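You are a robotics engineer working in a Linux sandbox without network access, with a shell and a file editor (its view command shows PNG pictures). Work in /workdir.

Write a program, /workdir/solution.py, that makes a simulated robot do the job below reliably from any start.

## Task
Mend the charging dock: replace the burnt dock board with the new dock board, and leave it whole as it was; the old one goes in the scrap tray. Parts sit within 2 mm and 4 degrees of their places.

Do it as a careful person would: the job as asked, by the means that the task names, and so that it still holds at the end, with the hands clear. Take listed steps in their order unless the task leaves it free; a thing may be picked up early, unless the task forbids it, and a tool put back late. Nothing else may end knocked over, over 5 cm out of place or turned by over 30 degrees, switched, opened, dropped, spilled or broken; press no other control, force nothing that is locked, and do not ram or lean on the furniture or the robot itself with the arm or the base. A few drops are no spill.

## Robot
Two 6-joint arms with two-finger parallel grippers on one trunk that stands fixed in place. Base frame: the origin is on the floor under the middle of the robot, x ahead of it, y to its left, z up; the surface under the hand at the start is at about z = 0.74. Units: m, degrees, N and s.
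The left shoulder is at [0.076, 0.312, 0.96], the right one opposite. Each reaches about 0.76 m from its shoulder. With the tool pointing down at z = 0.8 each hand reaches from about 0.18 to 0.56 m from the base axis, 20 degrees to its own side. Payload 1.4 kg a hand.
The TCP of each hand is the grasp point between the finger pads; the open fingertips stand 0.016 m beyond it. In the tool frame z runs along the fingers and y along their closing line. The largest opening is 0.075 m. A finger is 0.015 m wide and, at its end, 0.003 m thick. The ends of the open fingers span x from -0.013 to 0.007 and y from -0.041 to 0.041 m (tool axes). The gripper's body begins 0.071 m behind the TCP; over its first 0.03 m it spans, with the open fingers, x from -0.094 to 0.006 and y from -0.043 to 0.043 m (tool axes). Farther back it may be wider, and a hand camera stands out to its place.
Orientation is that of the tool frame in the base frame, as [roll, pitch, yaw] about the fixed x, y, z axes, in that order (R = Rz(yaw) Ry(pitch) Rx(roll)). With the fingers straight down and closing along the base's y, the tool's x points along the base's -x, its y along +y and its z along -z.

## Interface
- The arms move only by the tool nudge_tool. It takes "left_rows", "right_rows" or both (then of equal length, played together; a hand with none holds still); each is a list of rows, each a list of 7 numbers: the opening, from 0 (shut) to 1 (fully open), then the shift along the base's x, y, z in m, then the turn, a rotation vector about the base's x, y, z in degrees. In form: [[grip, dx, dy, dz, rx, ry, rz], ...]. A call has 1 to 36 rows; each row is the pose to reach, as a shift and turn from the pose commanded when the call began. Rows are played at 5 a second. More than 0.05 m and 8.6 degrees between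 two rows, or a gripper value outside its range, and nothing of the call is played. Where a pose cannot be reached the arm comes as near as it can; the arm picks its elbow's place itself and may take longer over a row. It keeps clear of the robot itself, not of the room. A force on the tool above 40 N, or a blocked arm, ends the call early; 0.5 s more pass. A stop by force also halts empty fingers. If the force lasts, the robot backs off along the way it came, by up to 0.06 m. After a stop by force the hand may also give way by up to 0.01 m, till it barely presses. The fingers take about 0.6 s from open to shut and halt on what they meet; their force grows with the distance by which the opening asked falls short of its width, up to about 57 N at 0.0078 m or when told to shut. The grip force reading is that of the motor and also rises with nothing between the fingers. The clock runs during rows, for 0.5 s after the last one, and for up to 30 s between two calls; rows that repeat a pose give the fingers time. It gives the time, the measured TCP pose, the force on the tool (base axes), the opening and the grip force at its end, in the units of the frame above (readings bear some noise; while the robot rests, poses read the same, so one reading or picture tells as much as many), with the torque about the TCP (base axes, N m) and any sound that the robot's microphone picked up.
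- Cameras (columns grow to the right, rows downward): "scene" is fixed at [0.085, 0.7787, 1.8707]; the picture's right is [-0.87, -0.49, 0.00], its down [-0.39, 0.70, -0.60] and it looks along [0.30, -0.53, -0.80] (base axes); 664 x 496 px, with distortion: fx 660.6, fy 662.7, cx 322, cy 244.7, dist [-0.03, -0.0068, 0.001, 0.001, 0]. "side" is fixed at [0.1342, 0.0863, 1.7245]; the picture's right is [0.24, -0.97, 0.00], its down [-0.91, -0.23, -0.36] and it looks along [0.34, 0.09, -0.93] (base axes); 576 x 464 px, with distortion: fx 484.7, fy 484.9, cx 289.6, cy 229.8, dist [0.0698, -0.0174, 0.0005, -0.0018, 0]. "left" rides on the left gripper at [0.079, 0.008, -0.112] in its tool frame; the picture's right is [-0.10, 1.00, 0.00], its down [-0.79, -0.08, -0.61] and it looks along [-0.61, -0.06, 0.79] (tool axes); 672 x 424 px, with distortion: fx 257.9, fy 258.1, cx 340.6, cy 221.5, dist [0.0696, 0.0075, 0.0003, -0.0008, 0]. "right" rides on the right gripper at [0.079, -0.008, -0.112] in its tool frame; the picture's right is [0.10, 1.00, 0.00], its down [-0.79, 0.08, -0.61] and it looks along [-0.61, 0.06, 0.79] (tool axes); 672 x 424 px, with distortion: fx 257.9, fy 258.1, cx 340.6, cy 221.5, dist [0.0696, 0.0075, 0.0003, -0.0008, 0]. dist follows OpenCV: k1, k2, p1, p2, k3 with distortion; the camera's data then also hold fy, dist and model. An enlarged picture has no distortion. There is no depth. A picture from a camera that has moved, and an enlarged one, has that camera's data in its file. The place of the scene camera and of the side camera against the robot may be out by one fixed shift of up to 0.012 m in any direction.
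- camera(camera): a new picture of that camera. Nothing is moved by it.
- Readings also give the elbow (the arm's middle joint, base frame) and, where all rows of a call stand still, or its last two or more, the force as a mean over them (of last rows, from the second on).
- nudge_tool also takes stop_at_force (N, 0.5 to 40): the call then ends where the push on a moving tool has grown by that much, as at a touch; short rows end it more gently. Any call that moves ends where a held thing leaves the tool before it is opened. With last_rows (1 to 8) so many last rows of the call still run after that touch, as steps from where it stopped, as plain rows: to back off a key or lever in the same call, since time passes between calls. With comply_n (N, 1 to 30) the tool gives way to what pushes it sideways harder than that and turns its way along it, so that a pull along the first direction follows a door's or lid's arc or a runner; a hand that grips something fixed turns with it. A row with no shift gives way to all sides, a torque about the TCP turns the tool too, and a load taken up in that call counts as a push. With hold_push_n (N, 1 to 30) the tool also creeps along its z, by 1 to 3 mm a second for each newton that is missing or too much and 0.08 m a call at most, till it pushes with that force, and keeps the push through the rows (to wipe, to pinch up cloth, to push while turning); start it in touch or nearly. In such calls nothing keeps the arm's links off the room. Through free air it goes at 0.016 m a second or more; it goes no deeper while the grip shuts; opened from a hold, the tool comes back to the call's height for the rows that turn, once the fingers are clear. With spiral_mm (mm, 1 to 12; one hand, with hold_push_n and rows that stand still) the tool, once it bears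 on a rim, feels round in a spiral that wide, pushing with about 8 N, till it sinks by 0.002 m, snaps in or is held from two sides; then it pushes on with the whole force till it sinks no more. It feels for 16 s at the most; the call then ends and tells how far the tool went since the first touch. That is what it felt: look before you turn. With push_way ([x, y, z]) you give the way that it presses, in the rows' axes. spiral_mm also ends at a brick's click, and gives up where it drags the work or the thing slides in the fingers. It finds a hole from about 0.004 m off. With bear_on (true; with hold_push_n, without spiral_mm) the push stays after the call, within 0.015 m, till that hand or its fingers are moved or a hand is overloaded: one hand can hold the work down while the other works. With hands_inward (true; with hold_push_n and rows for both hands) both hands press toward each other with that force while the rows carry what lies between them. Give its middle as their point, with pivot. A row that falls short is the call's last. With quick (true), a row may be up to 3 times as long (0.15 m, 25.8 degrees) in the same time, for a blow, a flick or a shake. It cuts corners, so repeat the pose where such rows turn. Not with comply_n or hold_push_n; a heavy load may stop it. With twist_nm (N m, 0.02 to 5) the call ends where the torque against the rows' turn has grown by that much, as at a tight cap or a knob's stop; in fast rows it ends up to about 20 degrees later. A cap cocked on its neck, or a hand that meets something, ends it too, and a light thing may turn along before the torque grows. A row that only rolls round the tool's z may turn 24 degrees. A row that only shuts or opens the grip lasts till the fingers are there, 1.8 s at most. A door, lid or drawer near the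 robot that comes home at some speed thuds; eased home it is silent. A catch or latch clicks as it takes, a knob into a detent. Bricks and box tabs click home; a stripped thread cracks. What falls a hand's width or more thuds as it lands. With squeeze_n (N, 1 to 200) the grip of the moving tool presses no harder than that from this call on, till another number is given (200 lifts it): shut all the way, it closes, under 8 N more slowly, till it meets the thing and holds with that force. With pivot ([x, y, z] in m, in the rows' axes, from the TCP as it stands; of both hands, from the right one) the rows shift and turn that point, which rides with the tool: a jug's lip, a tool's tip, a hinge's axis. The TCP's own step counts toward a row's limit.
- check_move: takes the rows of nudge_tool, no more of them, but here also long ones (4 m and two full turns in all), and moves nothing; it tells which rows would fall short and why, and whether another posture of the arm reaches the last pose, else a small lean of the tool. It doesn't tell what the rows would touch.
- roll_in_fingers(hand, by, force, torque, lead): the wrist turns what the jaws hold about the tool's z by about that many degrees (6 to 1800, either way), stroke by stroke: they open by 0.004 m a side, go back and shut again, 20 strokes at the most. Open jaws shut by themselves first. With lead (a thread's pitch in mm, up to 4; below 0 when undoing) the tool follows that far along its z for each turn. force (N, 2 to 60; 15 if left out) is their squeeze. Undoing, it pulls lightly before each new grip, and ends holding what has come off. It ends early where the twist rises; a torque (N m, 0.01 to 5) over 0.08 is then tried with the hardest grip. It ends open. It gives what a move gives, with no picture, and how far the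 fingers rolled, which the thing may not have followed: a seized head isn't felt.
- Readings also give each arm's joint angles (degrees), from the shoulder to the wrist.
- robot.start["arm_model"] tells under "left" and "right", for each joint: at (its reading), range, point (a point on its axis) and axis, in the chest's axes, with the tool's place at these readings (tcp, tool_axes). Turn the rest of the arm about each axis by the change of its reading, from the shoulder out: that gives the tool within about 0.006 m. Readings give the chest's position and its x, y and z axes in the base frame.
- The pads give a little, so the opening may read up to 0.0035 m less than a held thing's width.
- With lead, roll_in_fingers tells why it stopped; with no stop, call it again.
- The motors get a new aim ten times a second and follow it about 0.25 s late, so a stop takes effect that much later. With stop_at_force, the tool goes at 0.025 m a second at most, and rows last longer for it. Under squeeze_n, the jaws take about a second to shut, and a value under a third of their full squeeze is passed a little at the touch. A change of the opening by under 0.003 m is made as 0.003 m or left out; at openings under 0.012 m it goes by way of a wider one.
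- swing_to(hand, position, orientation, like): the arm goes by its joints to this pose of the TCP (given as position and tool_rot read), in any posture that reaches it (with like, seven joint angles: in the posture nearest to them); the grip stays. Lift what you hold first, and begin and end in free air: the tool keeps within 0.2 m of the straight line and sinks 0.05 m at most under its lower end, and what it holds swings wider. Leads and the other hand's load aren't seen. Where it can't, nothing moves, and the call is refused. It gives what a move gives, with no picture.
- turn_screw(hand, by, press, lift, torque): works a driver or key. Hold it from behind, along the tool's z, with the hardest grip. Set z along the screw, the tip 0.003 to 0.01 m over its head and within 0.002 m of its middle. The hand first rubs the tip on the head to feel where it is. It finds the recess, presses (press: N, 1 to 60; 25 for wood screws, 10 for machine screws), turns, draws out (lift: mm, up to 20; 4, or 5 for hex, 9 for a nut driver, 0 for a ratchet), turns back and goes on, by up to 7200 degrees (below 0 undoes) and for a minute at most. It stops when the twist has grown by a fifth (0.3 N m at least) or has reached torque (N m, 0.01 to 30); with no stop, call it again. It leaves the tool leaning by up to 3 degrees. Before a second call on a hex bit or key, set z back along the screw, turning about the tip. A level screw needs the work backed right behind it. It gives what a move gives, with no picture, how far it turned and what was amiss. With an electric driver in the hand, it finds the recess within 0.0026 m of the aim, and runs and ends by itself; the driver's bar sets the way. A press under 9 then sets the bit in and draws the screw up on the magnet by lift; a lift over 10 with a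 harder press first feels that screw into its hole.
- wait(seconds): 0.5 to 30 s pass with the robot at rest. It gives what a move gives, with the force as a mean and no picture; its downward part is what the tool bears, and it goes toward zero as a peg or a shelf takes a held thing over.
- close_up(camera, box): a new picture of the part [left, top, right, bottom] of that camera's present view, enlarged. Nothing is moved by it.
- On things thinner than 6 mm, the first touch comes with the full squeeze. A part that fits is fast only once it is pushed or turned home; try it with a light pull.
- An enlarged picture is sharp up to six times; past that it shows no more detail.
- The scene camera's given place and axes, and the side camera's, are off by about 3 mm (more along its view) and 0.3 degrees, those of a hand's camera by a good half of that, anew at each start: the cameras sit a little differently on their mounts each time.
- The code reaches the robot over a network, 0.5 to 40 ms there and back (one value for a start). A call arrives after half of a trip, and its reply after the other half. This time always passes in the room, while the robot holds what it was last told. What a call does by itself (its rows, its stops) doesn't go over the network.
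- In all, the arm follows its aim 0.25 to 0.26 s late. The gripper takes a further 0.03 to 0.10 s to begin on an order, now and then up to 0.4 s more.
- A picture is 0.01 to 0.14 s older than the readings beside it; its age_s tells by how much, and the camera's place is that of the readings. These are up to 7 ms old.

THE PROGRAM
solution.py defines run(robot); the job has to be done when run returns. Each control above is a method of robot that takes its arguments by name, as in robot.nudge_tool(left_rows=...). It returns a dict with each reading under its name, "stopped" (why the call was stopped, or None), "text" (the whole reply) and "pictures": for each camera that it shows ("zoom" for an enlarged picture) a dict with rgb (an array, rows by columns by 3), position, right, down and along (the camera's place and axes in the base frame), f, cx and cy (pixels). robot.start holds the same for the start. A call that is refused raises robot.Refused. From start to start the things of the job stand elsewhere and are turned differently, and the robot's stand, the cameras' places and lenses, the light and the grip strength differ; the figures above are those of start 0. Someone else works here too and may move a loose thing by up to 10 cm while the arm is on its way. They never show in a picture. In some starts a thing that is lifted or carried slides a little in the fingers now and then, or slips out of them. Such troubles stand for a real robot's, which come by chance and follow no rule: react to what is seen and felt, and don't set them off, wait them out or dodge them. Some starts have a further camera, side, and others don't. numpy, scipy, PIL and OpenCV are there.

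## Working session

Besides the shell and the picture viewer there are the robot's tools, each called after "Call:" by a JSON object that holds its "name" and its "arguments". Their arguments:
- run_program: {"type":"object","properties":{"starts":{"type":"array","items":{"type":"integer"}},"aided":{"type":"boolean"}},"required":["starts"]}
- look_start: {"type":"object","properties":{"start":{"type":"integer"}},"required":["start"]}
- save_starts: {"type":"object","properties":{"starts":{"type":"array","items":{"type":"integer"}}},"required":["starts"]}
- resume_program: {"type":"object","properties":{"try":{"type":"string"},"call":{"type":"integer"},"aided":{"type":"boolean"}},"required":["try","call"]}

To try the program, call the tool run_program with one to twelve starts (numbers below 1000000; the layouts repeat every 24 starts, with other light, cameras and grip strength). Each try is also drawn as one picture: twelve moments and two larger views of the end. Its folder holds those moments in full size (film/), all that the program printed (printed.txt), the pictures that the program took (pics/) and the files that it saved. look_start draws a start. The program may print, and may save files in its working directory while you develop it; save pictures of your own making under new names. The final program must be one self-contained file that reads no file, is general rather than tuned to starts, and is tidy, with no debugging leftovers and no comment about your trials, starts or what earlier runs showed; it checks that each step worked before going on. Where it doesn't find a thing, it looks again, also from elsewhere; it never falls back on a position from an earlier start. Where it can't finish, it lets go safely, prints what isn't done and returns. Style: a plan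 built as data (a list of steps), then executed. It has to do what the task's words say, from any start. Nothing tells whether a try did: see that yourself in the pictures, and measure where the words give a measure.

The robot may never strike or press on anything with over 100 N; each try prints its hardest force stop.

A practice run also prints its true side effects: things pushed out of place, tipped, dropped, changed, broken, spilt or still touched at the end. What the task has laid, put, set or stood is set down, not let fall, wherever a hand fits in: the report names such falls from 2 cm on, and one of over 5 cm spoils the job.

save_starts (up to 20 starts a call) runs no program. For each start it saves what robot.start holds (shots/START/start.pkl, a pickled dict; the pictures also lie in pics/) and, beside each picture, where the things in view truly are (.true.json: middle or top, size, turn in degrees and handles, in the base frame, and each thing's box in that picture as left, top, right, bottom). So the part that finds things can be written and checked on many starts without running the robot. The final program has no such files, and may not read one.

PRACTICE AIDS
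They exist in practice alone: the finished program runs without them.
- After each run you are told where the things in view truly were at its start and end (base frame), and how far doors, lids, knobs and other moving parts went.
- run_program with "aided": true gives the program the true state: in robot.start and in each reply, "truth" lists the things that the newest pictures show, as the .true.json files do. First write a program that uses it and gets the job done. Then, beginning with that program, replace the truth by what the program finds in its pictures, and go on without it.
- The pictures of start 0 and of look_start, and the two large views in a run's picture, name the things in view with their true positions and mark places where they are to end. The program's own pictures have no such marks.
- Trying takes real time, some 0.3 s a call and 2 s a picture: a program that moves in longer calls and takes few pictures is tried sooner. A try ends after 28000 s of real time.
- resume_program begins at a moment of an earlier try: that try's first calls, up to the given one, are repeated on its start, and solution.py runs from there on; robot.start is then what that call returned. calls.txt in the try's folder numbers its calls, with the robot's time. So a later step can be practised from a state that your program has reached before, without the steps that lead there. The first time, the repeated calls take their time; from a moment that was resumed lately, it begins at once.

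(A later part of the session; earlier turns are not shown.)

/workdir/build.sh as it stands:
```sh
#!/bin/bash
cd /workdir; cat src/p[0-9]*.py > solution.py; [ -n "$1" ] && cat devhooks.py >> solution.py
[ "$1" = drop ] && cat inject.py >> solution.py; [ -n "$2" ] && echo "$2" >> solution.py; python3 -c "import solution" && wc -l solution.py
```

```bash
cd /workdir && cat src/p7_job.py
```

```text
# ---------------------------------------------------------------- the job

WEIGHTS = {'base': 0.7, 'cover': 0.5, 'weight': 2.2, 'new board': 0.1, 'burnt board': 0.1}  # N

# For each part (mm): how far above its seat it begins to fit closely, how high it may seem when it is in,
# and how far beyond the seat it has to be held for the camera to see the base.
Fitting = namedtuple('Fitting', 'entry proud beyond')
FITTINGS = {'new board': Fitting(5, 3.0, 0), 'weight': Fitting(15, 4.5, 20), 'cover': Fitting(7, 3.8, 35)}
ATTEMPTS = 10
Step = namedtuple('Step', 'what action thing')


class Job(Rig):
    """The steps of the job. Each can be begun again from wherever a mishap has left things."""

    def __init__(self, robot):
        super().__init__(robot)
        for part in ('burnt board', 'weight', 'cover'):
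            self.world.put(part, 'base', shift(z=SEATS[part]), spread((0.7, 0.7, 0.2), (0.3, 0.3, 1)))
        self.home, self.seated, self.taken = None, set(), dict.fromkeys(HANDS)

    # -------- holding

    def holder(self, name):
        return self.world.parent[name] if self.world.parent.get(name) in HANDS else None

    def is_gripping(self, hand):
        """Whether the fingers are shut on what they took, and not on something thinner that lay under it."""
        return bool(self.taken[hand]) and self.world.opening[hand] > max(self.taken[hand].width - 0.015, 1.2 * MM)

    def drive(self, paths, push=None, step=0.02):
        super().drive(paths, push, step)
        for hand in paths:
            if self.world.within(hand) and not self.is_gripping(hand):
                raise Mishap(f'the {self.world.within(hand)[0]} has slipped out')

    def grasp(self, name, grip):
        """Bring the open fingers round a thing, looking on the way down, and shut them."""
        world, hand = self.world, grip.hand

        def tool(height):
            return world.at(name) @ grip.pose @ pose(p=height * grip.back)

        self.planner.failures[kind(name, grip)] += 1
        self.park(HANDS[hand == 'left'])
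        self.fingers(hand, grip.opening)
        self.travel(hand, tool(RISE + 0.02))
        for seen, height in ((world.chain(name)[-1], RISE), (name, 0.018), (name, 0.0)):
            self.watch(hand, seen)
            self.settle(hand, tool(height), 1.5 * MM, 2)
        if not self.look(hand, name) and norm(between(world.at(hand), tool(0))[:3]) > 1.8 * MM:
            self.settle(hand, tool(0))
        self.taken[hand] = grip
        self.fingers(hand, 0.0, grip.squeeze)
        if abs(world.opening[hand] - grip.width + 1 * MM) > 3 * MM:
            self.doubted.add(name)
            raise Mishap(f'the fingers have not got the {name}')
        if world.parent[name] == 'base':
            world.loosen('base', spread((0.7, 0.7, 0), (0, 0, 0.7)))
        if name == 'base' and self.home is None:
            self.home = world.at(name)
        world.hang(name, hand, spread(0.8, 1))
        self.planner.failures[kind(name, grip)] -= 1

    def open_fingers(self, hand):
        self.fingers(hand, self.taken[hand].opening)
        self.taken[hand] = None

    def lift(self, name):
        world, hand = self.world, self.holder(name)
        start = world.at(hand)
        self.load[hand] = sum(WEIGHTS[part] for part in world.within(name))
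        for height in (0.01, 0.022, RISE):
            self.settle(hand, raised(start, height), 2 * MM, 2, 0.006)
        world.loosen(name, spread(1.5, 2))
        self.watch(hand, name)

    def release(self, name, parent):
        """Let go of a thing that is supported, and take the hand up from it."""
        world, hand = self.world, self.holder(name)
        self.load[hand] = 0.0
        self.bear({hand: 0})
        world.hang(name, parent, spread((0.8, 0.8, 1.5), 1.5))
        back = self.taken[hand].back
        self.open_fingers(hand)
        self.settle(hand, world.at(hand) @ pose(p=RISE * back), 4 * MM, 2)

    def lower(self, name, goal, depth=4 * MM):
        """Take a held thing down till it is borne by what is under it, near this pose."""
        world, hand = self.world, self.holder(name)
        tool = goal @ inv(world.value[name])
        for extra in (0, 5 * MM, 10 * MM):
            aim = raised(tool, -depth - extra)
            self.drive({hand: self.line(hand, aim)}, {hand: 0}, 0.004)
            if world.at(hand)[2, 3] > aim[2, 3] + 2.2 * MM:
                return
        raise Mishap(f'nothing bears the {name}')

    def set_down(self, name, goal, parent=None):
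        """Set a held thing on the table, or on the tray's floor; the goal is given in the parent's frame."""
        world, hand = self.world, self.holder(name)

        def tool(height):
            return raised(world.at(parent) @ goal @ inv(world.value[name]), height)

        self.travel(hand, tool(RISE if parent else 0.025))
        world.loosen(name, spread(2, 2.5))
        self.watch(hand, name, *[parent] * bool(parent))
        self.settle(hand, tool(6 * MM), 2 * MM, 2)
        self.lower(name, world.at(parent) @ goal)
        self.release(name, parent)
        if tilt_of(goal) > DEG:
            self.doubted.add(name)
            self.park(hand)
        else:
            world.lay(name, (world.at(parent) @ goal)[2, 3])
            self.watch(hand, name)

    def is_seated(self, name):
        off = self.world.misfit(name)
        highest = apply(twist(off), model(name).corners * (1, 1, 0))[:, 2].max()
        return norm(off[:2]) < 2.5 * MM and abs(off[5]) < 4 * DEG and highest < FITTINGS[name].proud * MM

    def insert(self, name):
        """Line a held part up over its seat, lower it, and try again till it goes all the way down.

        The part hides the base, so each attempt begins a little beyond the seat, where the camera sees past it.
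        """
        world, hand, entry = self.world, self.holder(name), FITTINGS[name].entry * MM + 0.003

        def tool(height, beyond=0.0):
            T = world.at('base') @ shift(z=SEATS[name] + height) @ inv(world.value[name])
            return pose(p=-beyond * unit(T[:3, 0] * (1, 1, 0))) @ T

        for _ in range(4):
            self.travel(hand, tool(RISE, FITTINGS[name].beyond * MM))
            world.loosen(name, spread(2, 2.5))
            for height in (RISE - 0.004, entry + 0.008):
                self.watch(hand, name, 'base')
                self.settle(hand, tool(height), 1.5 * MM, 2)
            for check in range(4):
                world.loosen(name, spread(0.5, 0.5))
                self.watch(hand, name, 'base')
                off = world.misfit(name)
                if check and norm(off[:2]) < 0.7 * MM and norm(off[3:]) < 0.9 * DEG and abs(off[2] - entry) < 0.002 or check == 3:
                    break
                self.settle(hand, tool(entry), 0.6 * MM, 4)
            self.lower(name, world.at('base') @ shift(z=SEATS[name]))
            self.bear({hand: self.load[hand] + 2})
            world.loosen(name, spread(0.5, 1))
            self.watch(hand, name, 'base')
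            if self.is_seated(name):
                self.release(name, 'base')
                self.watch(hand, name, also=['base'])
                return
            self.settle(hand, raised(world.at(hand), RISE - world.misfit(name)[2]), 2 * MM, 2)
            world.loosen('base', spread((1.5, 1.5, 0), (0, 0, 1.5)))
        self.seated.clear()
        raise Mishap(f'the {name} does not go into its seat')

    def carry(self, name, goals, parent=None):
        """Take a thing to the best of the goals, with stops on the table to right it, or if no one grip will do.

        `goals` gives the poses, in the parent's frame, and their costs.
        """
        world = self.world
        for _ in range(6):
            self.make_sure(name, parent)
            if not self.holder(name):
                self.grasp(name, self.leg(name, goals, parent)[0])
            if not self.load[self.holder(name)]:
                self.lift(name)
            _, last, place = self.leg(name, goals, parent)
            if not last:
                self.set_down(name, place)
            elif parent == 'base':
                return self.insert(name)
            else:
                return self.set_down(name, inv(world.at(parent)) @ place, parent)
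        raise Mishap(f'the {name} has not got to its place')

    def leg(self, name, goals, parent):
        """The grip for the next leg of a thing's way, whether that is the last one, and where it ends."""
        tipped = any(self.planner.tipping(name))
        (poses, prices), parent = (self.planner.righted(name), None) if tipped else (goals(), parent)
        if not np.isfinite(prices).any():
            raise Mishap(f'there is no room for the {name}')
        try:
            grip, last, place = self.planner.leg(name, self.world.at(parent) @ poses, prices, parent)
        except Mishap:
            self.doubted.add(name)
            raise
        return grip, last and not tipped, place

    def make_sure(self, *names):
        """Look over the table; these things, and what they sit in, must be found."""
        needed = {thing for name in names if name for thing in (self.world.chain(name) if name in self.world.value else [name])}
        lost = set(self.survey(needed)) & needed
        if lost:
            raise Mishap(f"the {' and the '.join(sorted(lost))} cannot be found")

    def weigh(self, hand):
        """What hangs on the hand (N). Rising and then sinking a little cancels the joints' friction."""
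        start, forces = self.world.at(hand), []
        for height in (0.012, 0.007):
            self.drive({hand: self.line(hand, raised(start, height))}, {hand: 0}, 0.004)
            forces.append(self.note(self.robot.wait(seconds=1.5))[hand + '_wrist_force'][2])
        return -np.mean(forces)

    # -------- steps

    def look_round(self, _):
        self.survey()
        for hand in HANDS:
            self.park(hand)
            for opening in (0.03, 0.065):
                self.fingers(hand, opening)
                self.calibrate(hand)
        self.survey(ROUGH)
        self.make_sure('base', 'new board', 'tray')
        for name in ('base', 'new board'):
            self.inspect(name)

    def fetch(self, dock):
        self.make_sure(dock)
        places, costs = self.planner.work_places()
        if costs[0] < min(costs.min() + 4, np.inf) and not self.holder(dock):
            return
        self.carry(dock, lambda: (places[1:], costs[1:]))

    def hold_down(self, way):
        """Bring the helping hand's fingertips to bear on the plug."""
        world, helper = self.world, way.helper
        self.travel(helper, world.at('base') @ raised(way.path[0], 0.015))
        for goal in way.path[:-1]:
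            self.watch(helper, 'base')
            self.settle(helper, world.at('base') @ goal, 1.5 * MM)
        for _ in range(3):
            self.watch(helper, 'base')
            self.settle(helper, world.at('base') @ way.path[-2], 1 * MM)
            for depth in (-4 * MM, 2.5 * MM):
                self.drive({helper: self.line(helper, world.at('base') @ shift(0, 1 * MM, -depth) @ way.path[-1])}, {helper: 0}, 0.004)
            self.bear({helper: 4})
            self.watch(helper, 'base')
            x, y, z = (inv(world.at('base')) @ world.at(helper) - way.path[-1])[:3, 3] / MM
            if abs(x) < 5 and y > -2.5 and z > -6:
                return
            self.settle(helper, raised(world.at(helper), (6 - z) * MM), 2 * MM, 2)
        raise Mishap('the fingertips do not stay on the plug')

    def unlatch(self, cover):
        """Pull the cover off its catches while the other hand holds the rest of the dock down."""
        world = self.world
        if not self.latched:
            return
        self.make_sure('base')
        way = self.planner.best_pull(world.at('base'), self.planner.pull_estimates(world.at('base')[None])[0], 40)[1]
        if way is None or self.holder('base'):
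            self.fetch('base')
            raise Mishap('the dock was out of the reach of both hands')
        hand, helper = way.grip.hand, way.helper
        self.park(hand)
        self.fingers(helper, 0.0)
        self.travel(helper, world.at('base') @ raised(way.path[0], 0.03))
        self.watch(helper, 'base')
        self.grasp(cover, way.grip._replace(pose=shift(z=-SEATS[cover]) @ way.grip.pose))
        world.hang(cover, 'base', spread(0, 0))
        self.hold_down(way)
        start, self.heard = {name: world.at(name) for name in HANDS}, ''
        try:
            for force in np.arange(3, 32, 1.5):
                self.bear({hand: -force, helper: min(force + 2, 26)}, start)
                if 'pop' in self.heard or world.at(hand)[2, 3] > start[hand][2, 3] + 0.005 + 0.0002 * force:
                    break
        finally:
            self.latched = 'pop' not in self.heard
            self.bear({hand: 0, helper: 0}, start)
        world.put(cover, hand, inv(start[hand]) @ world.at(cover), spread(1.5, 2))
        world.loosen('base', spread((1.5, 1.5, 0), (0, 0, 1.5)))
        higher = max(world.at(helper)[2, 3] - start[helper][2, 3], 0) + 0.003
        for goal in way.path[-2::-1]:
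            self.settle(helper, world.at('base') @ raised(goal, higher), 3 * MM, 2)
        self.park(helper)
        if self.latched and self.weigh(hand) > 1.8:
            self.lower(cover, world.at('base') @ shift(z=SEATS[cover]))
            self.release(cover, 'base')
            raise Mishap('the cover has not come off')
        self.latched = False

    def set_aside(self, name):
        def spots():
            poses, prices = self.planner.free_spots(name)
            return poses, prices + remoteness(poses, self.world.at(name))

        self.carry(name, spots)

    def is_scrapped(self, name):
        P = apply(inv(self.world.at('tray')) @ self.world.at(name), model(name).hull)
        return (np.abs(P[:, :2]) < (0.064, 0.049)).all() and not self.holder(name)

    def scrap(self, name):
        self.make_sure(name, 'tray')
        if not self.is_scrapped(name):
            self.carry(name, lambda: (flat(0, 0, np.arange(24) * math.pi / 12, 4 * MM), np.zeros(24)), 'tray')
        if not self.is_scrapped(name):
            raise Mishap(f'the {name} does not lie in the tray')

    def seat(self, name):
        """Put a part into its seat. If there is doubt about those under it, the stack is built anew."""
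        stack = list(FITTINGS)
        for part in stack[:stack.index(name) + 1]:
            if part not in self.seated:
                for upper in stack[:stack.index(part):-1]:
                    if self.world.parent[upper] or self.is_in_the_way(upper):
                        self.set_aside(upper)
                self.carry(part, lambda: (shift(z=SEATS[part])[None], np.zeros(1)), 'base')
                if not self.is_seated(part):
                    raise Mishap(f'the {part} is not in its seat')
                self.seated.add(part)

    def latch(self, cover):
        """Press the cover home. If it is not heard to snap, lifting it a little tells whether the dock hangs on it."""
        world = self.world
        if self.latched:
            return
        self.seat(cover)
        self.make_sure('base')
        grip = self.planner.leg(cover, world.at(cover)[None], np.zeros(1), 'base')[0]
        hand = grip.hand
        self.grasp(cover, grip)
        start, self.heard = {hand: world.at(hand)}, ''
        for force in np.arange(4, 32, 2.5):
            self.bear({hand: force}, start)
            if 'snap' in self.heard:
                break
        self.bear({hand: 0}, start)
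        self.latched = 'snap' in self.heard or self.weigh(hand) > 1.8
        if not self.latched:
            self.seated.clear()
            self.lift(cover)
            raise Mishap('the cover has not snapped home')
        self.lower(cover, world.at('base') @ shift(z=SEATS[cover]))
        self.release(cover, 'base')
        world.put(cover, 'base', shift(z=SEATS[cover]), spread(0.2, 0.2))
        world.loosen('base', spread((1.5, 1.5, 0), (0, 0, 1.5)))
        self.watch(hand, 'base')

    def put_back(self, dock):
        def spots():
            x, y = self.home[:2, 3]
            poses, prices = self.planner.free_spots(dock, ((x - 0.04, x + 0.05), (y - 0.04, y + 0.05)), heading(self.home))
            return np.concatenate([poses, self.home[None]]), np.r_[0.2 * prices + 20 * remoteness(poses, self.home), 9]

        if self.home is not None:
            self.carry(dock, spots)

    def withdraw(self, _):
        for hand in HANDS:
            self.park(hand)

    # -------- after a mishap

    def free_hand(self, hand):
        """Take a hand up and out of the work; what it has lifted stays in it."""
        world = self.world
        for name in world.within(hand)[:1]:
            self.seated.discard(name)
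            if self.is_gripping(hand):
                if self.load[hand]:
                    self.settle(hand, raised(world.at(hand), max(TABLE + 0.044 - world.at(name)[2, 3], 0.002)), 3 * MM, 2)
                return
            world.hang(name, None, spread(5, 5))
            self.doubted.add(name)
            self.load[hand] = 0.0
        if self.taken[hand]:
            self.open_fingers(hand)
        if world.at(hand)[2, 3] < TABLE + 0.13:
            self.drive({hand: self.line(hand, raised(world.at(hand), 0.02) @ shift(z=-0.03))}, {hand: 0}, 0.008)
        self.park(hand)

    def is_in_the_way(self, name):
        world = self.world
        return (name in FITTINGS and world.parent[name] is None and world.knows('base')
                and model('base').distance(apply(inv(world.at('base')) @ world.at(name), model(name).cloud)).min() < 0.03)

    def recover(self, again):
        """Free the hands. After more mishaps in one step, also put aside what they hold and what lies close to the dock."""
        self.note(self.robot.wait(seconds=1))
        for hand in sorted(HANDS, key=self.is_gripping):
            self.free_hand(hand)
        self.make_sure(*self.doubted)
        if again:
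            for name in sorted(self.world.things(), key=lambda thing: not self.holder(thing)):
                if self.holder(name) or self.is_in_the_way(name):
                    self.set_aside(name)
                    self.withdraw(None)

    def give_up(self):
        """Put down whatever is held, by touch if need be, and take the hands clear."""
        world = self.world
        with contextlib.suppress(Mishap, self.robot.Refused):
            self.recover(True)
        for hand in HANDS:
            for name in world.within(hand)[:1]:
                with contextlib.suppress(Mishap, self.robot.Refused):
                    self.lower(name, raised(world.at(name), TABLE - world.at(name)[2, 3]))
                    self.release(name, None)
            with contextlib.suppress(Mishap, self.robot.Refused):
                self.free_hand(hand)

    def perform(self, step):
        """Do a step, again after each mishap; tell whether it got done."""
        for attempt in range(ATTEMPTS):
            try:
                if attempt:
                    self.recover(attempt % 3 == 0)
                step.action(self, step.thing)
                return True
            except (Mishap, self.robot.Refused, np.linalg.LinAlgError) as trouble:
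                print(f'While trying to {step.what}: {trouble}')
        return False


PLAN = [
    Step('look over the table', Job.look_round, None),
    Step('bring the dock within reach of both hands', Job.fetch, 'base'),
    Step('pull the cover off', Job.unlatch, 'cover'),
    Step('set the cover aside', Job.set_aside, 'cover'),
    Step('set the weight aside', Job.set_aside, 'weight'),
    Step('put the burnt board in the scrap tray', Job.scrap, 'burnt board'),
    Step('seat the new board', Job.seat, 'new board'),
    Step('seat the weight', Job.seat, 'weight'),
    Step('seat the cover', Job.seat, 'cover'),
    Step('press the cover home', Job.latch, 'cover'),
    Step('put the dock back where it stood', Job.put_back, 'base'),
    Step('take the hands clear', Job.withdraw, None),
]


def run(robot):
    job = Job(robot)
    for i, step in enumerate(PLAN):
        if not job.perform(step):
            job.give_up()
            print('Not done: ' + '; '.join(step.what for step in PLAN[i:]) + '.')
            return
    print('The dock is mended, and the burnt board lies in the scrap tray.')
```

```bash
cd /workdir && cat src/p6_rig.py
```

```text
# ---------------------------------------------------------------- moving and looking

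ROUGH = ('leaflet', 'stamp', 'rest', 'tray')
PARK = {hand: pose(turn(Z, -25 * DEG * side) @ DOWN, (0.25, 0.33 * side, 0.97)) for hand, side in zip(HANDS, (1, -1))}
LOOKOUTS = [{hand: pose(turn(Z, yaw * DEG * side) @ turn(Y, -lean * DEG) @ DOWN, (x, y * side, 0.95))
             for hand, side in zip(HANDS, (1, -1))}
            for x, y, yaw, lean in ((0.4, 0.2, -20, 5), (0.42, 0.33, 10, 10), (0.36, 0.14, -50, 0))]
Sighting = namedtuple('Sighting', 'merit camera guess cov fit')


class Rig:
    """The robot as it moves and looks, keeping the world's model up to date."""
    PLAY = np.radians([0.14, 0.33, 0.24, 0.21, 0.22, 0.17])

    def __init__(self, robot):
        self.robot, self.world = robot, World(robot.start)
        self.planner = Planner(self.world)
        self.lenses = {name: Picture(robot.start['pictures'][name]) for name in self.world.cameras}
        self.tables = {name: picture.table for name, picture in self.lenses.items()}
        self.readings, self.heard, self.doubted, self.latched = robot.start, '', set(), True
        self.grip = {hand: min(self.world.opening[hand] / OPEN, 1.0) for hand in HANDS}
        self.load = dict.fromkeys(HANDS, 0.0)
        self.lead, self.slack = ({hand: np.zeros(6) for hand in HANDS} for _ in range(2))

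    def note(self, reply):
        if 'left_position' in reply:
            self.readings = reply
            self.world.read(reply)
        self.heard += ' '.join(line for line in reply.get('text', '').splitlines() if 'heard' in line)
        return reply

    def drive(self, paths, push=None, step=0.02):
        """Move hands through true joint angles. The aim leads the soft joints by their friction, load and push (N, down).

        Without a push, the hand is taken to be in free air, and what it falls short by is learnt.
        """
        world, aims, sides = self.world, {}, {}
        before = dict(world.joints)
        for hand, path in paths.items():
            arm, path = world.arms[hand], np.vstack([before[hand], path - world.value[hand]])
            side = [self.slack[hand]]
            for change in np.diff(path, axis=0):
                side.append(np.clip(side[-1] + change / (0.12 * DEG), -1, 1))
            force = Z * (self.load[hand] - (push or {}).get(hand, 0))
            keys = np.clip(path + arm.give(path, force) + self.PLAY * side, arm.limits[:, 0] + DEG, arm.limits[:, 1] - DEG)
            keys[0] = before[hand] + self.lead[hand]
            aims[hand], sides[hand] = refined(arm, keys, step, min(5, 300 * step) * DEG), side[-1]
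        count = max(map(len, aims.values()))
        for first in range(0, count - 1, 24):
            rows = {}
            for hand, aim in aims.items():
                T = world.arms[hand].forward(aim[np.minimum(np.arange(first, min(first + 25, count)), len(aim) - 1)])
                turns = rotvec(T[1:, :3, :3] @ T[0, :3, :3].T) / DEG
                rows[hand + '_rows'] = np.c_[np.full(len(turns), self.grip[hand]), T[1:, :3, 3] - T[0, :3, 3], turns].tolist()
            reply = self.note(self.robot.nudge_tool(**rows))
            if reply['stopped']:
                break
        trouble = reply['stopped'] and f"a move was stopped ({reply['stopped']})"
        for hand, aim in aims.items():
            arm, q = world.arms[hand], world.joints[hand]
            self.lead[hand], self.slack[hand] = aim[-1] - q, sides[hand]
            spare = self.lead[hand] - arm.give(q, Z * self.load[hand])
            if reply['stopped']:
                self.lead[hand] -= spare
            elif push is None and norm(self.force(hand)) > 9:
                trouble = f'the {hand} hand has met something'
            elif push is None:
                moved = np.abs(q - before[hand]) > 0.2 * DEG
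                self.slack[hand] = np.where(moved, sides[hand], np.clip(spare / self.PLAY, -1, 1))
                error = spare - self.PLAY * self.slack[hand]
                self.lead[hand] -= np.clip(np.abs(error).max() / (1.5 * DEG), 0.5, 1) * error
        if trouble:
            raise Mishap(trouble)

    def force(self, hand):
        """The force on a hand, apart from its load."""
        return self.readings[hand + '_wrist_force'] + Z * self.load[hand]

    def line(self, hand, goal, count=3):
        here = self.world.at(hand)
        return self.planner.posture(hand, here @ twist(np.arange(1, count + 1)[:, None] / count * between(here, goal)))

    def settle(self, hand, goal, tolerance=1.2 * MM, tries=3, step=0.008):
        """Go straight to a near pose, and correct till the hand is there."""
        for _ in range(tries):
            self.drive({hand: self.line(hand, goal)}, step=step)
            error = between(self.world.at(hand), goal)
            if norm(error[:3]) < tolerance and norm(error[3:]) < tolerance / 0.08:
                break

    def bear(self, pushes, goals=None):
        """Let hands push down (N; up if below 0) from the height they have; at these poses, or where they are."""
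        paths = {}
        for hand in pushes:
            T = np.array(goals[hand] if goals else self.world.at(hand))
            T[2, 3] = self.world.at(hand)[2, 3]
            paths[hand] = self.planner.posture(hand, T[None])
        self.drive(paths, pushes, step=0.006)

    def travel(self, hand, goal):
        self.drive({hand: self.planner.route(hand, goal)}, step=0.02 if self.world.within(hand) else 0.03)

    def fingers(self, hand, opening, squeeze=200):
        self.grip[hand] = opening / OPEN
        self.note(self.robot.nudge_tool(**{hand + '_rows': [[self.grip[hand], 0, 0, 0, 0, 0, 0]] * 3}, squeeze_n=squeeze))

    def park(self, hand, goal=None):
        goal = PARK[hand] if goal is None else goal
        if norm(between(self.world.at(hand), goal)) > 0.12 or norm(between(self.world.at(hand), goal)[:3]) > 0.03:
            self.travel(hand, goal)

    def picture(self, camera, points=None):
        """A new picture with the robot masked; enlarged, if points (in the camera's frame) are to fill it."""
        if points is None:
            reply = self.robot.camera(camera=camera)
        else:
            lens = self.lenses[camera]
            uv = np.clip(lens.project(points), 0, lens.size)
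            half = lens.size * np.clip(0.55 * (np.ptp(uv, axis=0) / lens.size).max(), 0.08, 0.5)
            middle = np.clip((uv.min(0) + uv.max(0)) / 2, half, lens.size - half)
            reply = self.robot.close_up(camera=camera, box=np.r_[middle - half, middle + half].tolist())
        picture = Picture(self.note(reply)['pictures'][camera if points is None else 'zoom'], self.tables[camera])
        self.world.mask_robot(picture, camera)
        return picture

    def enlarge(self, camera, *names):
        points = []
        for name in names:
            T, cov = self.world.expect(camera + ' camera', name)
            steps = 2.5 * np.linalg.cholesky(cov + spread(1, 1)).T
            points.append(apply(T @ twist(np.vstack([steps, -steps])), Figure(self.world.members(name)).corners).reshape(-1, 3))
        return self.picture(camera, np.vstack(points))

    def accept(self, camera, name, fit):
        """Take a fit into the world's model, if it is good enough; less will do where the thing was expected."""
        world, eye = self.world, eye_of(fit.pose)
        if name in ROUGH:
            good, floor = fit.colour > 0.55, spread(1.5, 1.5)
            if fit.quality < 0.5:
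                fit = fit._replace(info=np.linalg.inv(spread((4, 4, 8), (6, 6, 4))), pull=np.zeros(6))
        else:
            guess, corners = world.expect(camera + ' camera', name)[0], model(name).corners
            expected = camera in HANDS and norm(apply(guess, corners) - apply(fit.pose, corners)).mean() < 8 * MM
            good = fit.quality > (0.31 if expected and fit.share > 0.4 else 0.42)
            floor = spread(0.2, 0.25) if fit.share > 0.3 and fit.quality > 0.38 else spread(0.5, 0.7)
        if good:
            floor[:3, :3] += np.outer(eye, eye) * (0.01 * norm(eye)) ** 2
            world.measure(camera + ' camera', name, fit.pose, fit.info, fit.pull, floor)
            self.doubted.discard(name)
            if name == 'base' and world.parent[name] is None:
                world.lay(name)
        return good

    def look(self, camera, *names):
        """Measure things that are about where they are believed to be; return those that should show and do not.

        What is held, and a part that is measured by itself, is masked while the rest is measured.
        """
        world, whole, unseen = self.world, self.enlarge(camera, *names), []
        for name in names:
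            masked = [other for other in world.things() if other not in world.chain(name)
                      and (other in names and world.parent[other] == name or world.chain(other)[-1] in set(HANDS) - set(world.chain(name)))]
            picture, figure = self.hide_things(whole, camera, masked, 0.8 * MM), world.figure(name, masked)
            guess, cov = world.expect(camera + ' camera', name)
            fit = locate(picture, figure, guess, cov)
            hidden = bool(masked) and fit.share < 0.4
            if fit.quality < 0.57 and not hidden:
                slip = spread((6, 6, 1), (1.5, 1.5, 6)) if world.parent[name] is None else spread(3.5, 5)
                wider = locate(picture, figure, guess, cov + slip)
                if wider.quality > fit.quality + 0.07 and wider.share > 0.7 * fit.share:
                    world.loosen(name, slip)
                    fit = wider
            if not self.accept(camera, name, fit) and not hidden:
                unseen.append(name)
        return unseen

    def watch(self, camera, *names, also=()):
        """Look at things that have to be seen, and at others that need not."""
        unseen = [name for name in self.look(camera, *names, *also) if name in names]
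        if unseen:
            self.doubted.update(unseen)
            raise Mishap(f'the {unseen[0]} is not seen where it should be')

    def calibrate(self, hand):
        """Find how the hand's camera sits from where it sees the fingertips."""
        T, cov = self.world.expect(hand + ' camera', hand)
        edges, info = fingertip_shape(self.world.opening[hand]), np.linalg.inv(cov)
        picture = self.picture(hand, apply(T, grown(edges[0], 0.01)))
        picture.mask[1:-1, 1:-1] = 0
        starts = T @ shift(*(2 * MM * np.vstack([np.zeros(3), np.eye(3), -np.eye(3)])).T)
        fit = max((picture.match(edges, start, T, info, (3, 2, 1.4, 1, 0.7, 0.5, 0.3, 0.3)) for start in starts), key=lambda f: f.quality)
        if fit.quality > 0.55:
            self.world.measure(hand + ' camera', hand, fit.pose, fit.info, fit.pull, spread(0.3, 0.3))

    def hide_things(self, picture, camera, names, margin=4 * MM):
        picture = copy.copy(picture)
        picture.mask, view = picture.mask.copy(), inv(self.world.at(camera + ' camera'))
        for name in names:
            for solid in model(name).solids:
                picture.ignore(apply(view @ self.world.at(name), grown(solid.corners, 20 * MM if name == 'leaflet' else margin)))
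        return picture

    def is_gone(self, name, pictures):
        """Whether the pictures show that a thing is not at its believed place."""
        scores = []
        for camera, picture in pictures.items():
            T, cov = self.world.expect(camera + ' camera', name)
            whole, spots = Figure(self.world.members(name)).spots(eye_of(T), 2000), self.world.figure(name).spots(eye_of(T), 2000)
            if (picture.mask[picture.pixels(picture.project(apply(T, spots[0])))] == 0).sum() > 0.6 * len(whole[0]):
                scores.append(colour_fit(picture, self.world.figure(name).spots(eye_of(T)), T, cov + spread(1, 1), 120)[1])
        return max(scores, default=1) < 0.55

    def likely_places(self, name, pictures):
        """Where the colours of the wide pictures fit a thing, the likeliest first: a camera and poses for each place."""
        world, area, yaws = self.world, BENCH, np.arange(16) * math.pi / 8
        if name == 'leaflet':
            area, yaws = ((0.65, 1.0), BENCH[1]), np.radians(np.arange(-120, -59, 10))
        astray = name in SEATS and world.knows(name)
        grounds = {'rest', 'tray'} if 'board' in name else set()
        others = set(world.things()) - set(world.within(name)) - grounds - self.doubted - set(world.within('base') * astray)
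        found, places = [], []
        for camera, picture in pictures.items():
            picture = self.hide_things(picture, camera, others)
            for tipped in ((0, 0),) + TIPPED.get(name, ()) * astray:
                lying = attitude(name, tipped)
                figure = Figure([(shape, lying @ T) for shape, T in world.members(name)])
                found += [(score - 0.1 * (camera in HANDS), camera, T, lying)
                          for score, T in sweep(picture, world.at(camera + ' camera'), figure, area, yaws)]
        turns = flat(0, 0, np.radians([0] if name in ROUGH else np.arange(0, 360, 45 if grounds else 180)), 3 * MM * bool(grounds))
        for score, camera, T, lying in sorted(found, key=lambda item: -item[0]):
            poses = list(T @ (turns if tilt_of(lying) == 0 else turns[::2]) @ lying)
            same = [place for place in places if place[0] == camera and norm(place[1][0][:3, 3] - poses[0][:3, 3]) < 0.045]
            if score > 0.42 and same:
                same[0][1].extend(poses)
            elif score > 0.42:
                places.append((camera, poses))
        return places[:4]

    def askew(self, name, near, count=24):
        """Poses round a place in which a part rests aslant on what is there."""
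        world, shape, random = self.world, model(name), np.random.default_rng(0)
        poses = near @ twist(random.normal(size=(8 * count, 6)) @ np.sqrt(spread((9, 9, 0), (14, 11, 14))))
        poses[:, 2, 3] += TABLE - apply(poses, shape.hull)[..., 2].min(1)
        for _ in range(16):
            P = apply(poses, shape.cloud)
            for other in set(world.things()) - set(world.within(name)):
                sunk = model(other).distance(apply(inv(world.at(other)), P), MM).min(1) < -0.5 * MM
                poses[sunk, 2, 3] += 2 * MM
        return list(poses[np.argsort(apply(poses, shape.cloud)[..., 2].mean(1))[:2 * count:2]])

    def examine(self, camera, name, guesses):
        """Try guesses at a thing's pose on an enlarged picture, and return the best sighting, if there is any."""
        world, before, sightings = self.world, copy.deepcopy(self.world), []
        corners = np.vstack([apply(T, Figure(world.members(name)).corners) for T in guesses])
        picture = self.picture(camera, apply(inv(world.at(camera + ' camera')), grown(corners, 15 * MM)))
        cov = spread((9, 9, 6), (8, 8, 10)) if name in SEATS else LYING + spread((10, 10, 0), (0, 0, 10))
        loyalty = 0.15 if name in ('base', 'weight') and not self.latched else 0.02
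        for T in guesses:
            world.put(name, None, T, cov)
            fit = locate(picture, world.figure(name), *world.expect(camera + ' camera', name))
            turned = 1 - math.cos(heading(T) - heading(before.at(name))) if before.knows(name) else 0
            if fit.colour > 0.4 and fit.share > 0.15 and (fit.colour > 0.55 if name in ROUGH else fit.quality > 0.42):
                sightings.append(Sighting(fit.quality + 0.5 * fit.colour - loyalty * turned, camera, T, cov, fit))
        world.P, world.value, world.parent = before.P, before.value, before.parent
        return sorted(sightings, key=lambda sighting: sighting.merit)[-1:]

    def inspect(self, name, ray=Z):
        """Whether a hand's camera, from close by, sees a thing that was seen along this ray; it may be the other way round."""
        world, (hand, goal) = self.world, self.planner.vantage(name)
        if hand is None:
            return False
        start, depths = world.at(hand), (-0.008, 0.004, 0.016, 0.028) if name in SEATS else (0,)
        self.travel(hand, goal)
        guesses = [pose(p=depth * ray) @ world.at(name) @ flat(0, 0, yaw, 0) for depth in depths for yaw in (0, math.pi)]
        sightings = self.examine(hand, name, guesses)
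        for sighting in sightings:
            world.put(name, None, sighting.guess, 4 * sighting.cov)
            self.accept(hand, name, sighting.fit)
            if name != 'base' and norm(world.misfit(name)[:3]) < 0.09:
                self.look(hand, 'base')
            world.keep_above_table(name)
        self.park(hand, start)
        return bool(sightings)

    def find(self, name, pictures, bar):
        """Search the wide pictures for a thing, and make sure of it in enlarged ones. A part may have fallen on something."""
        world, sightings = self.world, []
        astray = name in SEATS and world.knows(name)
        for camera, guesses in self.likely_places(name, pictures):
            P = apply(guesses[0], model(name).cloud)
            under = [other for other in set(world.things()) - set(world.within(name))
                     if astray and model(other).distance(apply(inv(world.at(other)), P)).min() < 4 * MM]
            if 'base' in under:
                guesses = [world.at('base') @ flat(0, 0, yaw, SEATS[name]) for yaw in (0, math.pi)] + guesses
            if under:
                guesses = guesses + self.askew(name, flat(*P[:, :2].mean(0), heading(world.at(name))))
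            sightings += self.examine(camera, name, guesses)
            if sightings and (name in ROUGH or sightings[-1].merit > 1.05):
                break
        for sighting in sorted(sightings, key=lambda sighting: -sighting.merit):
            if name in ROUGH or sighting.merit > bar:
                last = world.at(name) if astray else None
                world.put(name, None, sighting.guess, sighting.cov)
                self.accept(sighting.camera, name, sighting.fit)
                self.doubted.update([name] * astray)
                if not astray or self.inspect(name, unit((world.at(sighting.camera + ' camera') - world.at(name))[:3, 3])):
                    return True
                world.put(name, None, last, sighting.cov)
        return False

    def survey(self, needed=()):
        """Check where the loose things lie, and search for those that are missing; from elsewhere, too, if they are needed."""
        world = self.world
        pictures = {camera: self.picture(camera) for camera in world.cameras if camera not in HANDS}
        loose = [name for name in DRAWINGS if world.parent.get(name) is None
                 or name in self.doubted and world.parent[name] in ('base', 'tray') and not self.latched]
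        missing = [name for name in loose if name in self.doubted or not world.knows(name) or self.is_gone(name, pictures)]
        self.doubted.update(missing)
        missing = [name for name in missing if not self.find(name, pictures, 0.9)]
        for lookout, bar in zip([None, PARK] + LOOKOUTS, (0.9, 0.85, 0.8, 0.7, 0)):
            if not set(missing) & set(needed):
                break
            for hand in HANDS:
                if lookout and not world.within(hand):
                    self.park(hand, lookout[hand])
            pictures = {camera: self.picture(camera) for camera in (world.cameras if lookout else HANDS)} | ({} if lookout else pictures)
            missing = [name for name in missing if not self.find(name, pictures, bar)]
        self.doubted -= set(missing) - set(needed)
        self.mark_foreign(pictures, [name for name in missing if world.knows(name)])
        return missing

    def mark_foreign(self, pictures, missing):
        """Note the parts of the table that are taken by something unknown, or where a missing thing may be hidden."""
        cells = self.planner.cells
        seen = bare = near = np.zeros_like(self.planner.foreign)
        for camera in set(pictures) - set(HANDS):
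            picture = self.hide_things(pictures[camera], camera, set(self.world.things()) - set(missing))
            at = picture.pixels(picture.project(apply(inv(self.world.at(camera + ' camera')), cells)))
            seen, bare = seen | (picture.mask[at] == 0), bare | (picture.likeness((MATERIAL['table'],))[at] > 0.2)
        for name in missing:
            near = near | (norm(cells - self.world.at(name)[:3, 3]) < 0.15)
        taken = ((seen | near) & ~bare).astype(np.uint8)
        self.planner.foreign = cv2.morphologyEx(taken, cv2.MORPH_OPEN, np.ones((4, 4), np.uint8)) > 0
```

```bash
cd /workdir && cat devhooks.py inject.py sm.py
```

```text
# ================= development hooks (not part of the final program)
import time, pickle, traceback, os
np.set_printoptions(precision=1, suppress=True, linewidth=220)
_N = {'dock base': ('base', 10.15), 'dock cover': ('cover', 30.85), 'steel weight': ('weight', 4), 'new dock board': ('new board', 14.3),
      'burnt dock board': ('burnt board', 14.3), 'scrap tray': ('tray', 14), 'board rest': ('rest', 7), 'rubber stamp': ('stamp', 39), 'leaflet': ('leaflet', 133)}
_S = dict(calls=0, pics=0, truth={}, pic=None, job=None, t0=time.time(), n=0, log=[])
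class _Rec:
    def __init__(s, r): s.r = r; s.start = r.start; s.Refused = r.Refused
    def __getattr__(s, n):
        def f(**k):
            out = getattr(s.r, n)(**k); _S['calls'] += 1
            if out.get('pictures'):
                _S['pics'] += 1; _S['truth'] = {_N[t['name']][0]: t for t in out.get('truth') or [] if t['name'] in _N}; _S['rgb'] = list(out['pictures'].values())[0]['rgb']
            x = [l for l in out.get('text', '').split('\n') if 'heard' in l or 'reach' in l]
            if x or out.get('stopped'): print('   !!', _S['calls'], n, out.get('stopped'), x)
            return out
        return f
def _wrap(cls, name, show):
    old = getattr(cls, name)
    def new(self, *a, **k):
        out = old(self, *a, **k); show(self, out, *a, **k); return out
    setattr(cls, name, new)
def _P(T): return f'({T[0,3]*1000:.0f},{T[1,3]*1000:.0f},{(T[2,3]-TABLE)*1000:.1f} y{heading(T)/DEG:.1f} t{tilt_of(T)/DEG:.1f})'
_U = np.array([1e3] * 3 + [1 / DEG] * 3)
_loc = locate
def locate(picture, figure, guess, cov):
    fit = _loc(picture, figure, guess, cov); _S['last'] = (picture, figure, guess, cov, fit); return fit
_acc = Rig.accept
def _accept(self, camera, name, fit):
    picture, figure, guess, cov, _ = _S['last']; guess, cov = self.world.expect(camera + ' camera', name); held = [o for o in self.world.things() if model(o) not in [m for m, _ in figure.members + figure.screens]]
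    good = _acc(self, camera, name, fit); t = _S['truth'].get(name); e = ''
    if t:
        h = [v[1] for v in _N.values() if v[0] == name][0]; T = self.world.at(name)
        e = f"err {(apply(T, np.array([[0, 0, h * MM]]))[0] - t['centre']) * 1000} {wrap(heading(T) - t['yaw'] * DEG) / DEG:.1f} tt{t.get('tilt', 0)}"
    m = self.world.misfit(name) * _U if name in SEATS and self.world.knows('base') and norm(self.world.misfit(name)[:3]) < .05 else ''
    print(f"  see#{_S['pics']} c{_S['calls']} {camera} {name} {'ok' if good else 'NO'} q{fit.quality:.2f} s{fit.share:.2f} c{fit.colour:.2f} inn {between(guess, fit.pose) * _U} sd {np.sqrt(np.diag(cov)) * _U} {_P(self.world.at(name))} {e} {m}")
    im = _S['rgb'][:, :, ::-1].copy(); im[picture.mask > 0] = im[picture.mask > 0] * .75
    for T, c in ((guess, (0, 0, 255)), (fit.pose, (0, 255, 0) if good else (0, 255, 255))):
        for p in picture.project(apply(T, figure.edges(eye_of(T))[0])): cv2.circle(im, tuple(int(v) for v in np.clip(p + .5, -9, 9999)), 0 if c[2] and not c[1] else 1, c, -1)
    cv2.putText(im, f"{_S['pics']} {camera} {name} q{fit.quality:.2f}", (4, 18), 0, .6, (255, 255, 255), 2)
    cv2.imwrite(f"f{_S['pics']:03d}_{name.replace(' ', '')}.jpg", im, [1, 80])
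    ok, jpg = cv2.imencode('.png', _S['rgb'])
    _S['log'].append(dict(pic=_S['pics'], camera=camera, name=name, png=jpg, mask=np.packbits(picture.mask), f=picture.f, centre=picture.centre, table=picture.table, guess=guess, cov=cov, fit=fit.pose, good=good, q=fit.quality,
        members=[(n, inv(self.world.at(name)) @ self.world.at(n)) for n in self.world.within(name) if n not in held], screens=[(n, inv(self.world.at(name)) @ self.world.at(n)) for n in self.world.things() if n not in self.world.within(name) + held], truth=_S['truth']))
    return good
Rig.accept = _accept
_wrap(Rig, 'settle', lambda s, o, hand, goal, *a, **k: print(f"  settle c{_S['calls']} {hand} {_P(s.world.at(hand))[:-6]} err {(s.world.at(hand)[:3, 3] - goal[:3, 3]) * 1000} {norm(between(goal, s.world.at(hand))[3:]) / DEG:.1f} F{s.readings[hand + '_wrist_force']}"))
_wrap(Rig, 'travel', lambda s, o, hand, goal: print(f"  travel c{_S['calls']} {hand} {_P(s.world.at(hand))} err {(s.world.at(hand)[:3, 3] - goal[:3, 3]) * 1000}"))
_wrap(Rig, 'bear', lambda s, o, pushes, *a: print(f"  bear c{_S['calls']}", *[f"{h} {f} F{s.readings[h + '_wrist_force']} {s.world.at(h)[:3, 3] * 1000} w{s.world.opening[h] * 1000:.1f}" for h, f in pushes.items()]))
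_wrap(Rig, 'fingers', lambda s, o, hand, *a: print(f"  fingers c{_S['calls']} {hand} {a} -> {s.world.opening[hand] * 1000:.1f} {s.readings[hand + '_grasp_force']}N"))
_wrap(Rig, 'find', lambda s, o, name, p, bar: print(f"  find {name} {o} in {list(p)} bar {bar} t{time.time() - _S['t0']:.0f}"))
_wrap(Rig, 'examine', lambda s, o, camera, name, g: print(f"  examine #{_S['pics']} {camera} {name} n{len(g)} at {_P(g[0])} t{time.time() - _S['t0']:.0f}", *[f"merit {x.merit:.2f} q{x.fit.quality:.2f} s{x.fit.share:.2f} c{x.fit.colour:.2f} {_P(s.world.at(camera + ' camera') @ x.fit.pose)}" for x in o]))
_wrap(Rig, 'calibrate', lambda s, o, hand: print(f"  mount {hand} {s.world.value[hand + ' camera'][:3, 3] * 1000} sd {np.sqrt(np.diag(s.world.expect(hand, hand + ' camera')[1])) * _U}"))
_wrap(Job, 'lower', lambda s, o, name, goal, *a: print(f"  lower c{_S['calls']} {name} {between(goal, s.world.at(name)) * _U} F{s.readings[s.holder(name) + '_wrist_force']}"))
_wrap(Planner, 'leg', lambda s, o, name, *a: print(f"  leg {name} {o[0].hand} tilt {o[0].tilt} w{o[0].width * 1000:.0f} goal {o[1]} {_P(o[2])} t{time.time() - _S['t0']:.0f}"))
_drive = Rig.drive
def _drive2(self, paths, *a, **k):
    try: _drive(self, paths, *a, **k)
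    except Mishap:
        for h in paths: print(f"  drive failed c{_S['calls']} {h} {_P(self.world.at(h))} F{self.readings[h + '_wrist_force']} q {self.world.joints[h] / DEG} lead {self.lead[h] / DEG} w{self.world.opening[h] * 1000:.1f}")
        raise
Rig.drive = _drive2
_perf = Job.perform
def _perform(self, step):
    print('STEP', step.what, f"c{_S['calls']} t{time.time() - _S['t0']:.0f}"); return _perf(self, step)
Job.perform = _perform
_run = run
def run(robot):
    try: _run(_Rec(robot))
    except Exception: traceback.print_exc(file=__import__('sys').stdout)
    print('calls', _S['calls'], 'pics', _S['pics'], 'time', round(time.time() - _S['t0']), 'cpu', round(time.process_time()))
    pickle.dump(_S['log'], open('fits.pkl', 'wb'))

# ================= practice only: let things fall out of the fingers, and keep what the search saw
_I = dict(rng=None, n=0, step=0, dump=0, grip=0)
_init = Job.__init__
def _init2(self, robot):
    _S['job'] = self; _I['rng'] = np.random.default_rng(int(abs(robot.start['left_position'][0]) * 1e4) + SEED); _init(self, robot)
Job.__init__ = _init2
_get = _Rec.__getattr__
def _get2(s, n):
    f = _get(s, n)
    if n != 'nudge_tool': return f
    def g(**k):
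        job, rng = _S['job'], _I['rng']
        for hand in HANDS:
            rows, held = k.get(hand + '_rows'), job.world.within(hand)
            if rows and held and job.load[hand] and len(k) == 1 and len(rows) > 1 and _I['step'] < PER_STEP:
                name, w = held[0], job.world
                over = name != 'base' and norm(w.at(name)[:2, 3] - w.at('base')[:2, 3]) < 0.04
                high = w.at(name)[2, 3] - TABLE - (SEATS[name] if over else 0)
                if high > 0.015 and rng.random() < (P_OVER if over else P_ELSE) * WHICH.get(name, 1):
                    i = rng.integers(1, min(len(rows), 9) if over else len(rows)); rows = [list(r) for r in rows[:i + 2]]
                    rows += [list(rows[-1]) for _ in range(4)]
                    for r in rows[i:]: r[0] = min(1, (w.opening[hand] + 0.016) / OPEN)
                    f(**{hand + '_rows': rows}); out = f(**{hand + '_rows': [[0.0] * 7] * 4}); _I['step'] += 1; _I['n'] += 1
                    print('DROP', _I['n'], name, 'over' if over else 'away', f'row {i} high {high * 1000:.0f}')
                    return dict(out, stopped='injected drop')
        return f(**k)
    return g
_Rec.__getattr__ = _get2
_perf2 = Job.perform
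def _perform2(self, step):
    _I['step'] = 0; return _perf2(self, step)
Job.perform = _perform2
_find = Rig.find
def _find2(self, name, pictures, bar):
    w = self.world
    if name in SEATS and w.knows(name) and not set(pictures) & set(HANDS) and _I['dump'] < 14:
        r, data = self.robot.r, {}
        for cam in pictures:
            out = r.camera(camera=cam); data[cam] = [out['pictures'][cam]]
            t = [t for t in out.get('truth') or [] if _N.get(t['name'], [0])[0] == name]
            c = np.array(t[0]['centre']) if t else w.at(name)[:3, 3]
            uv = self.lenses[cam].project(apply(inv(w.at(cam + ' camera')), grown(c[None], 0.001) * 0 + c + 0.095 * AROUND)); size = self.lenses[cam].size
            half = size * min(0.5, 0.5 * (np.ptp(uv, axis=0) / size).max()); mid = np.clip((uv.min(0) + uv.max(0)) / 2, half, size - half)
            data[cam] += [r.close_up(camera=cam, box=np.r_[mid - half, mid + half].tolist())['pictures']['zoom'], t]
            if t: print('  TRUTH', cam, name, np.array(t[0]['centre']) * 1000, t[0]['yaw'], t[0].get('tilt', 0))
        _I['dump'] += 1
        pickle.dump(dict(name=name, data=data, P=w.P, value=w.value, parent=w.parent, joints=w.joints, opening=w.opening, doubted=self.doubted, seated=self.seated, start=r.start), open(f"case{_I['dump']:02d}.pkl", 'wb'))
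    return _find(self, name, pictures, bar)
Rig.find = _find2
import sys,re,glob
for d in sorted(glob.glob(f'/workdir/runs/{sys.argv[1]}*/')):
    print('=====',d)
    for l in open(d+'printed.txt'):
        if re.search(r'STEP|DROP|TRUTH|examine|While|!!|WEIGH|TIP| NO |False|leg |lower |Traceback|Error|Not done|mended|^calls',l):
            l=re.sub(r' sd \[[^\]]*\]','',l); l=re.sub(r'\s+',' ',l).replace('[ ','[').replace(' ]',']')
            if len(sys.argv)>2 and re.search(r'STEP|leg |lower ',l): continue
            print(l[:170])
```

```bash
cd /workdir && cp -r src /tmp/src_030 && ./build.sh drop "SEED, PER_STEP, P_OVER, P_ELSE, WHICH, ATTEMPTS = 1, 1, 0.4, 0.12, {'base': 0.7}, 6" && ls runs | tail -12
```

```text
2196 solution.py
025_start45
025_start47
025_start50
026_start47
027_start47
028_start47
029_start42
029_start43
029_start44
029_start45
029_start50
029_start71
```

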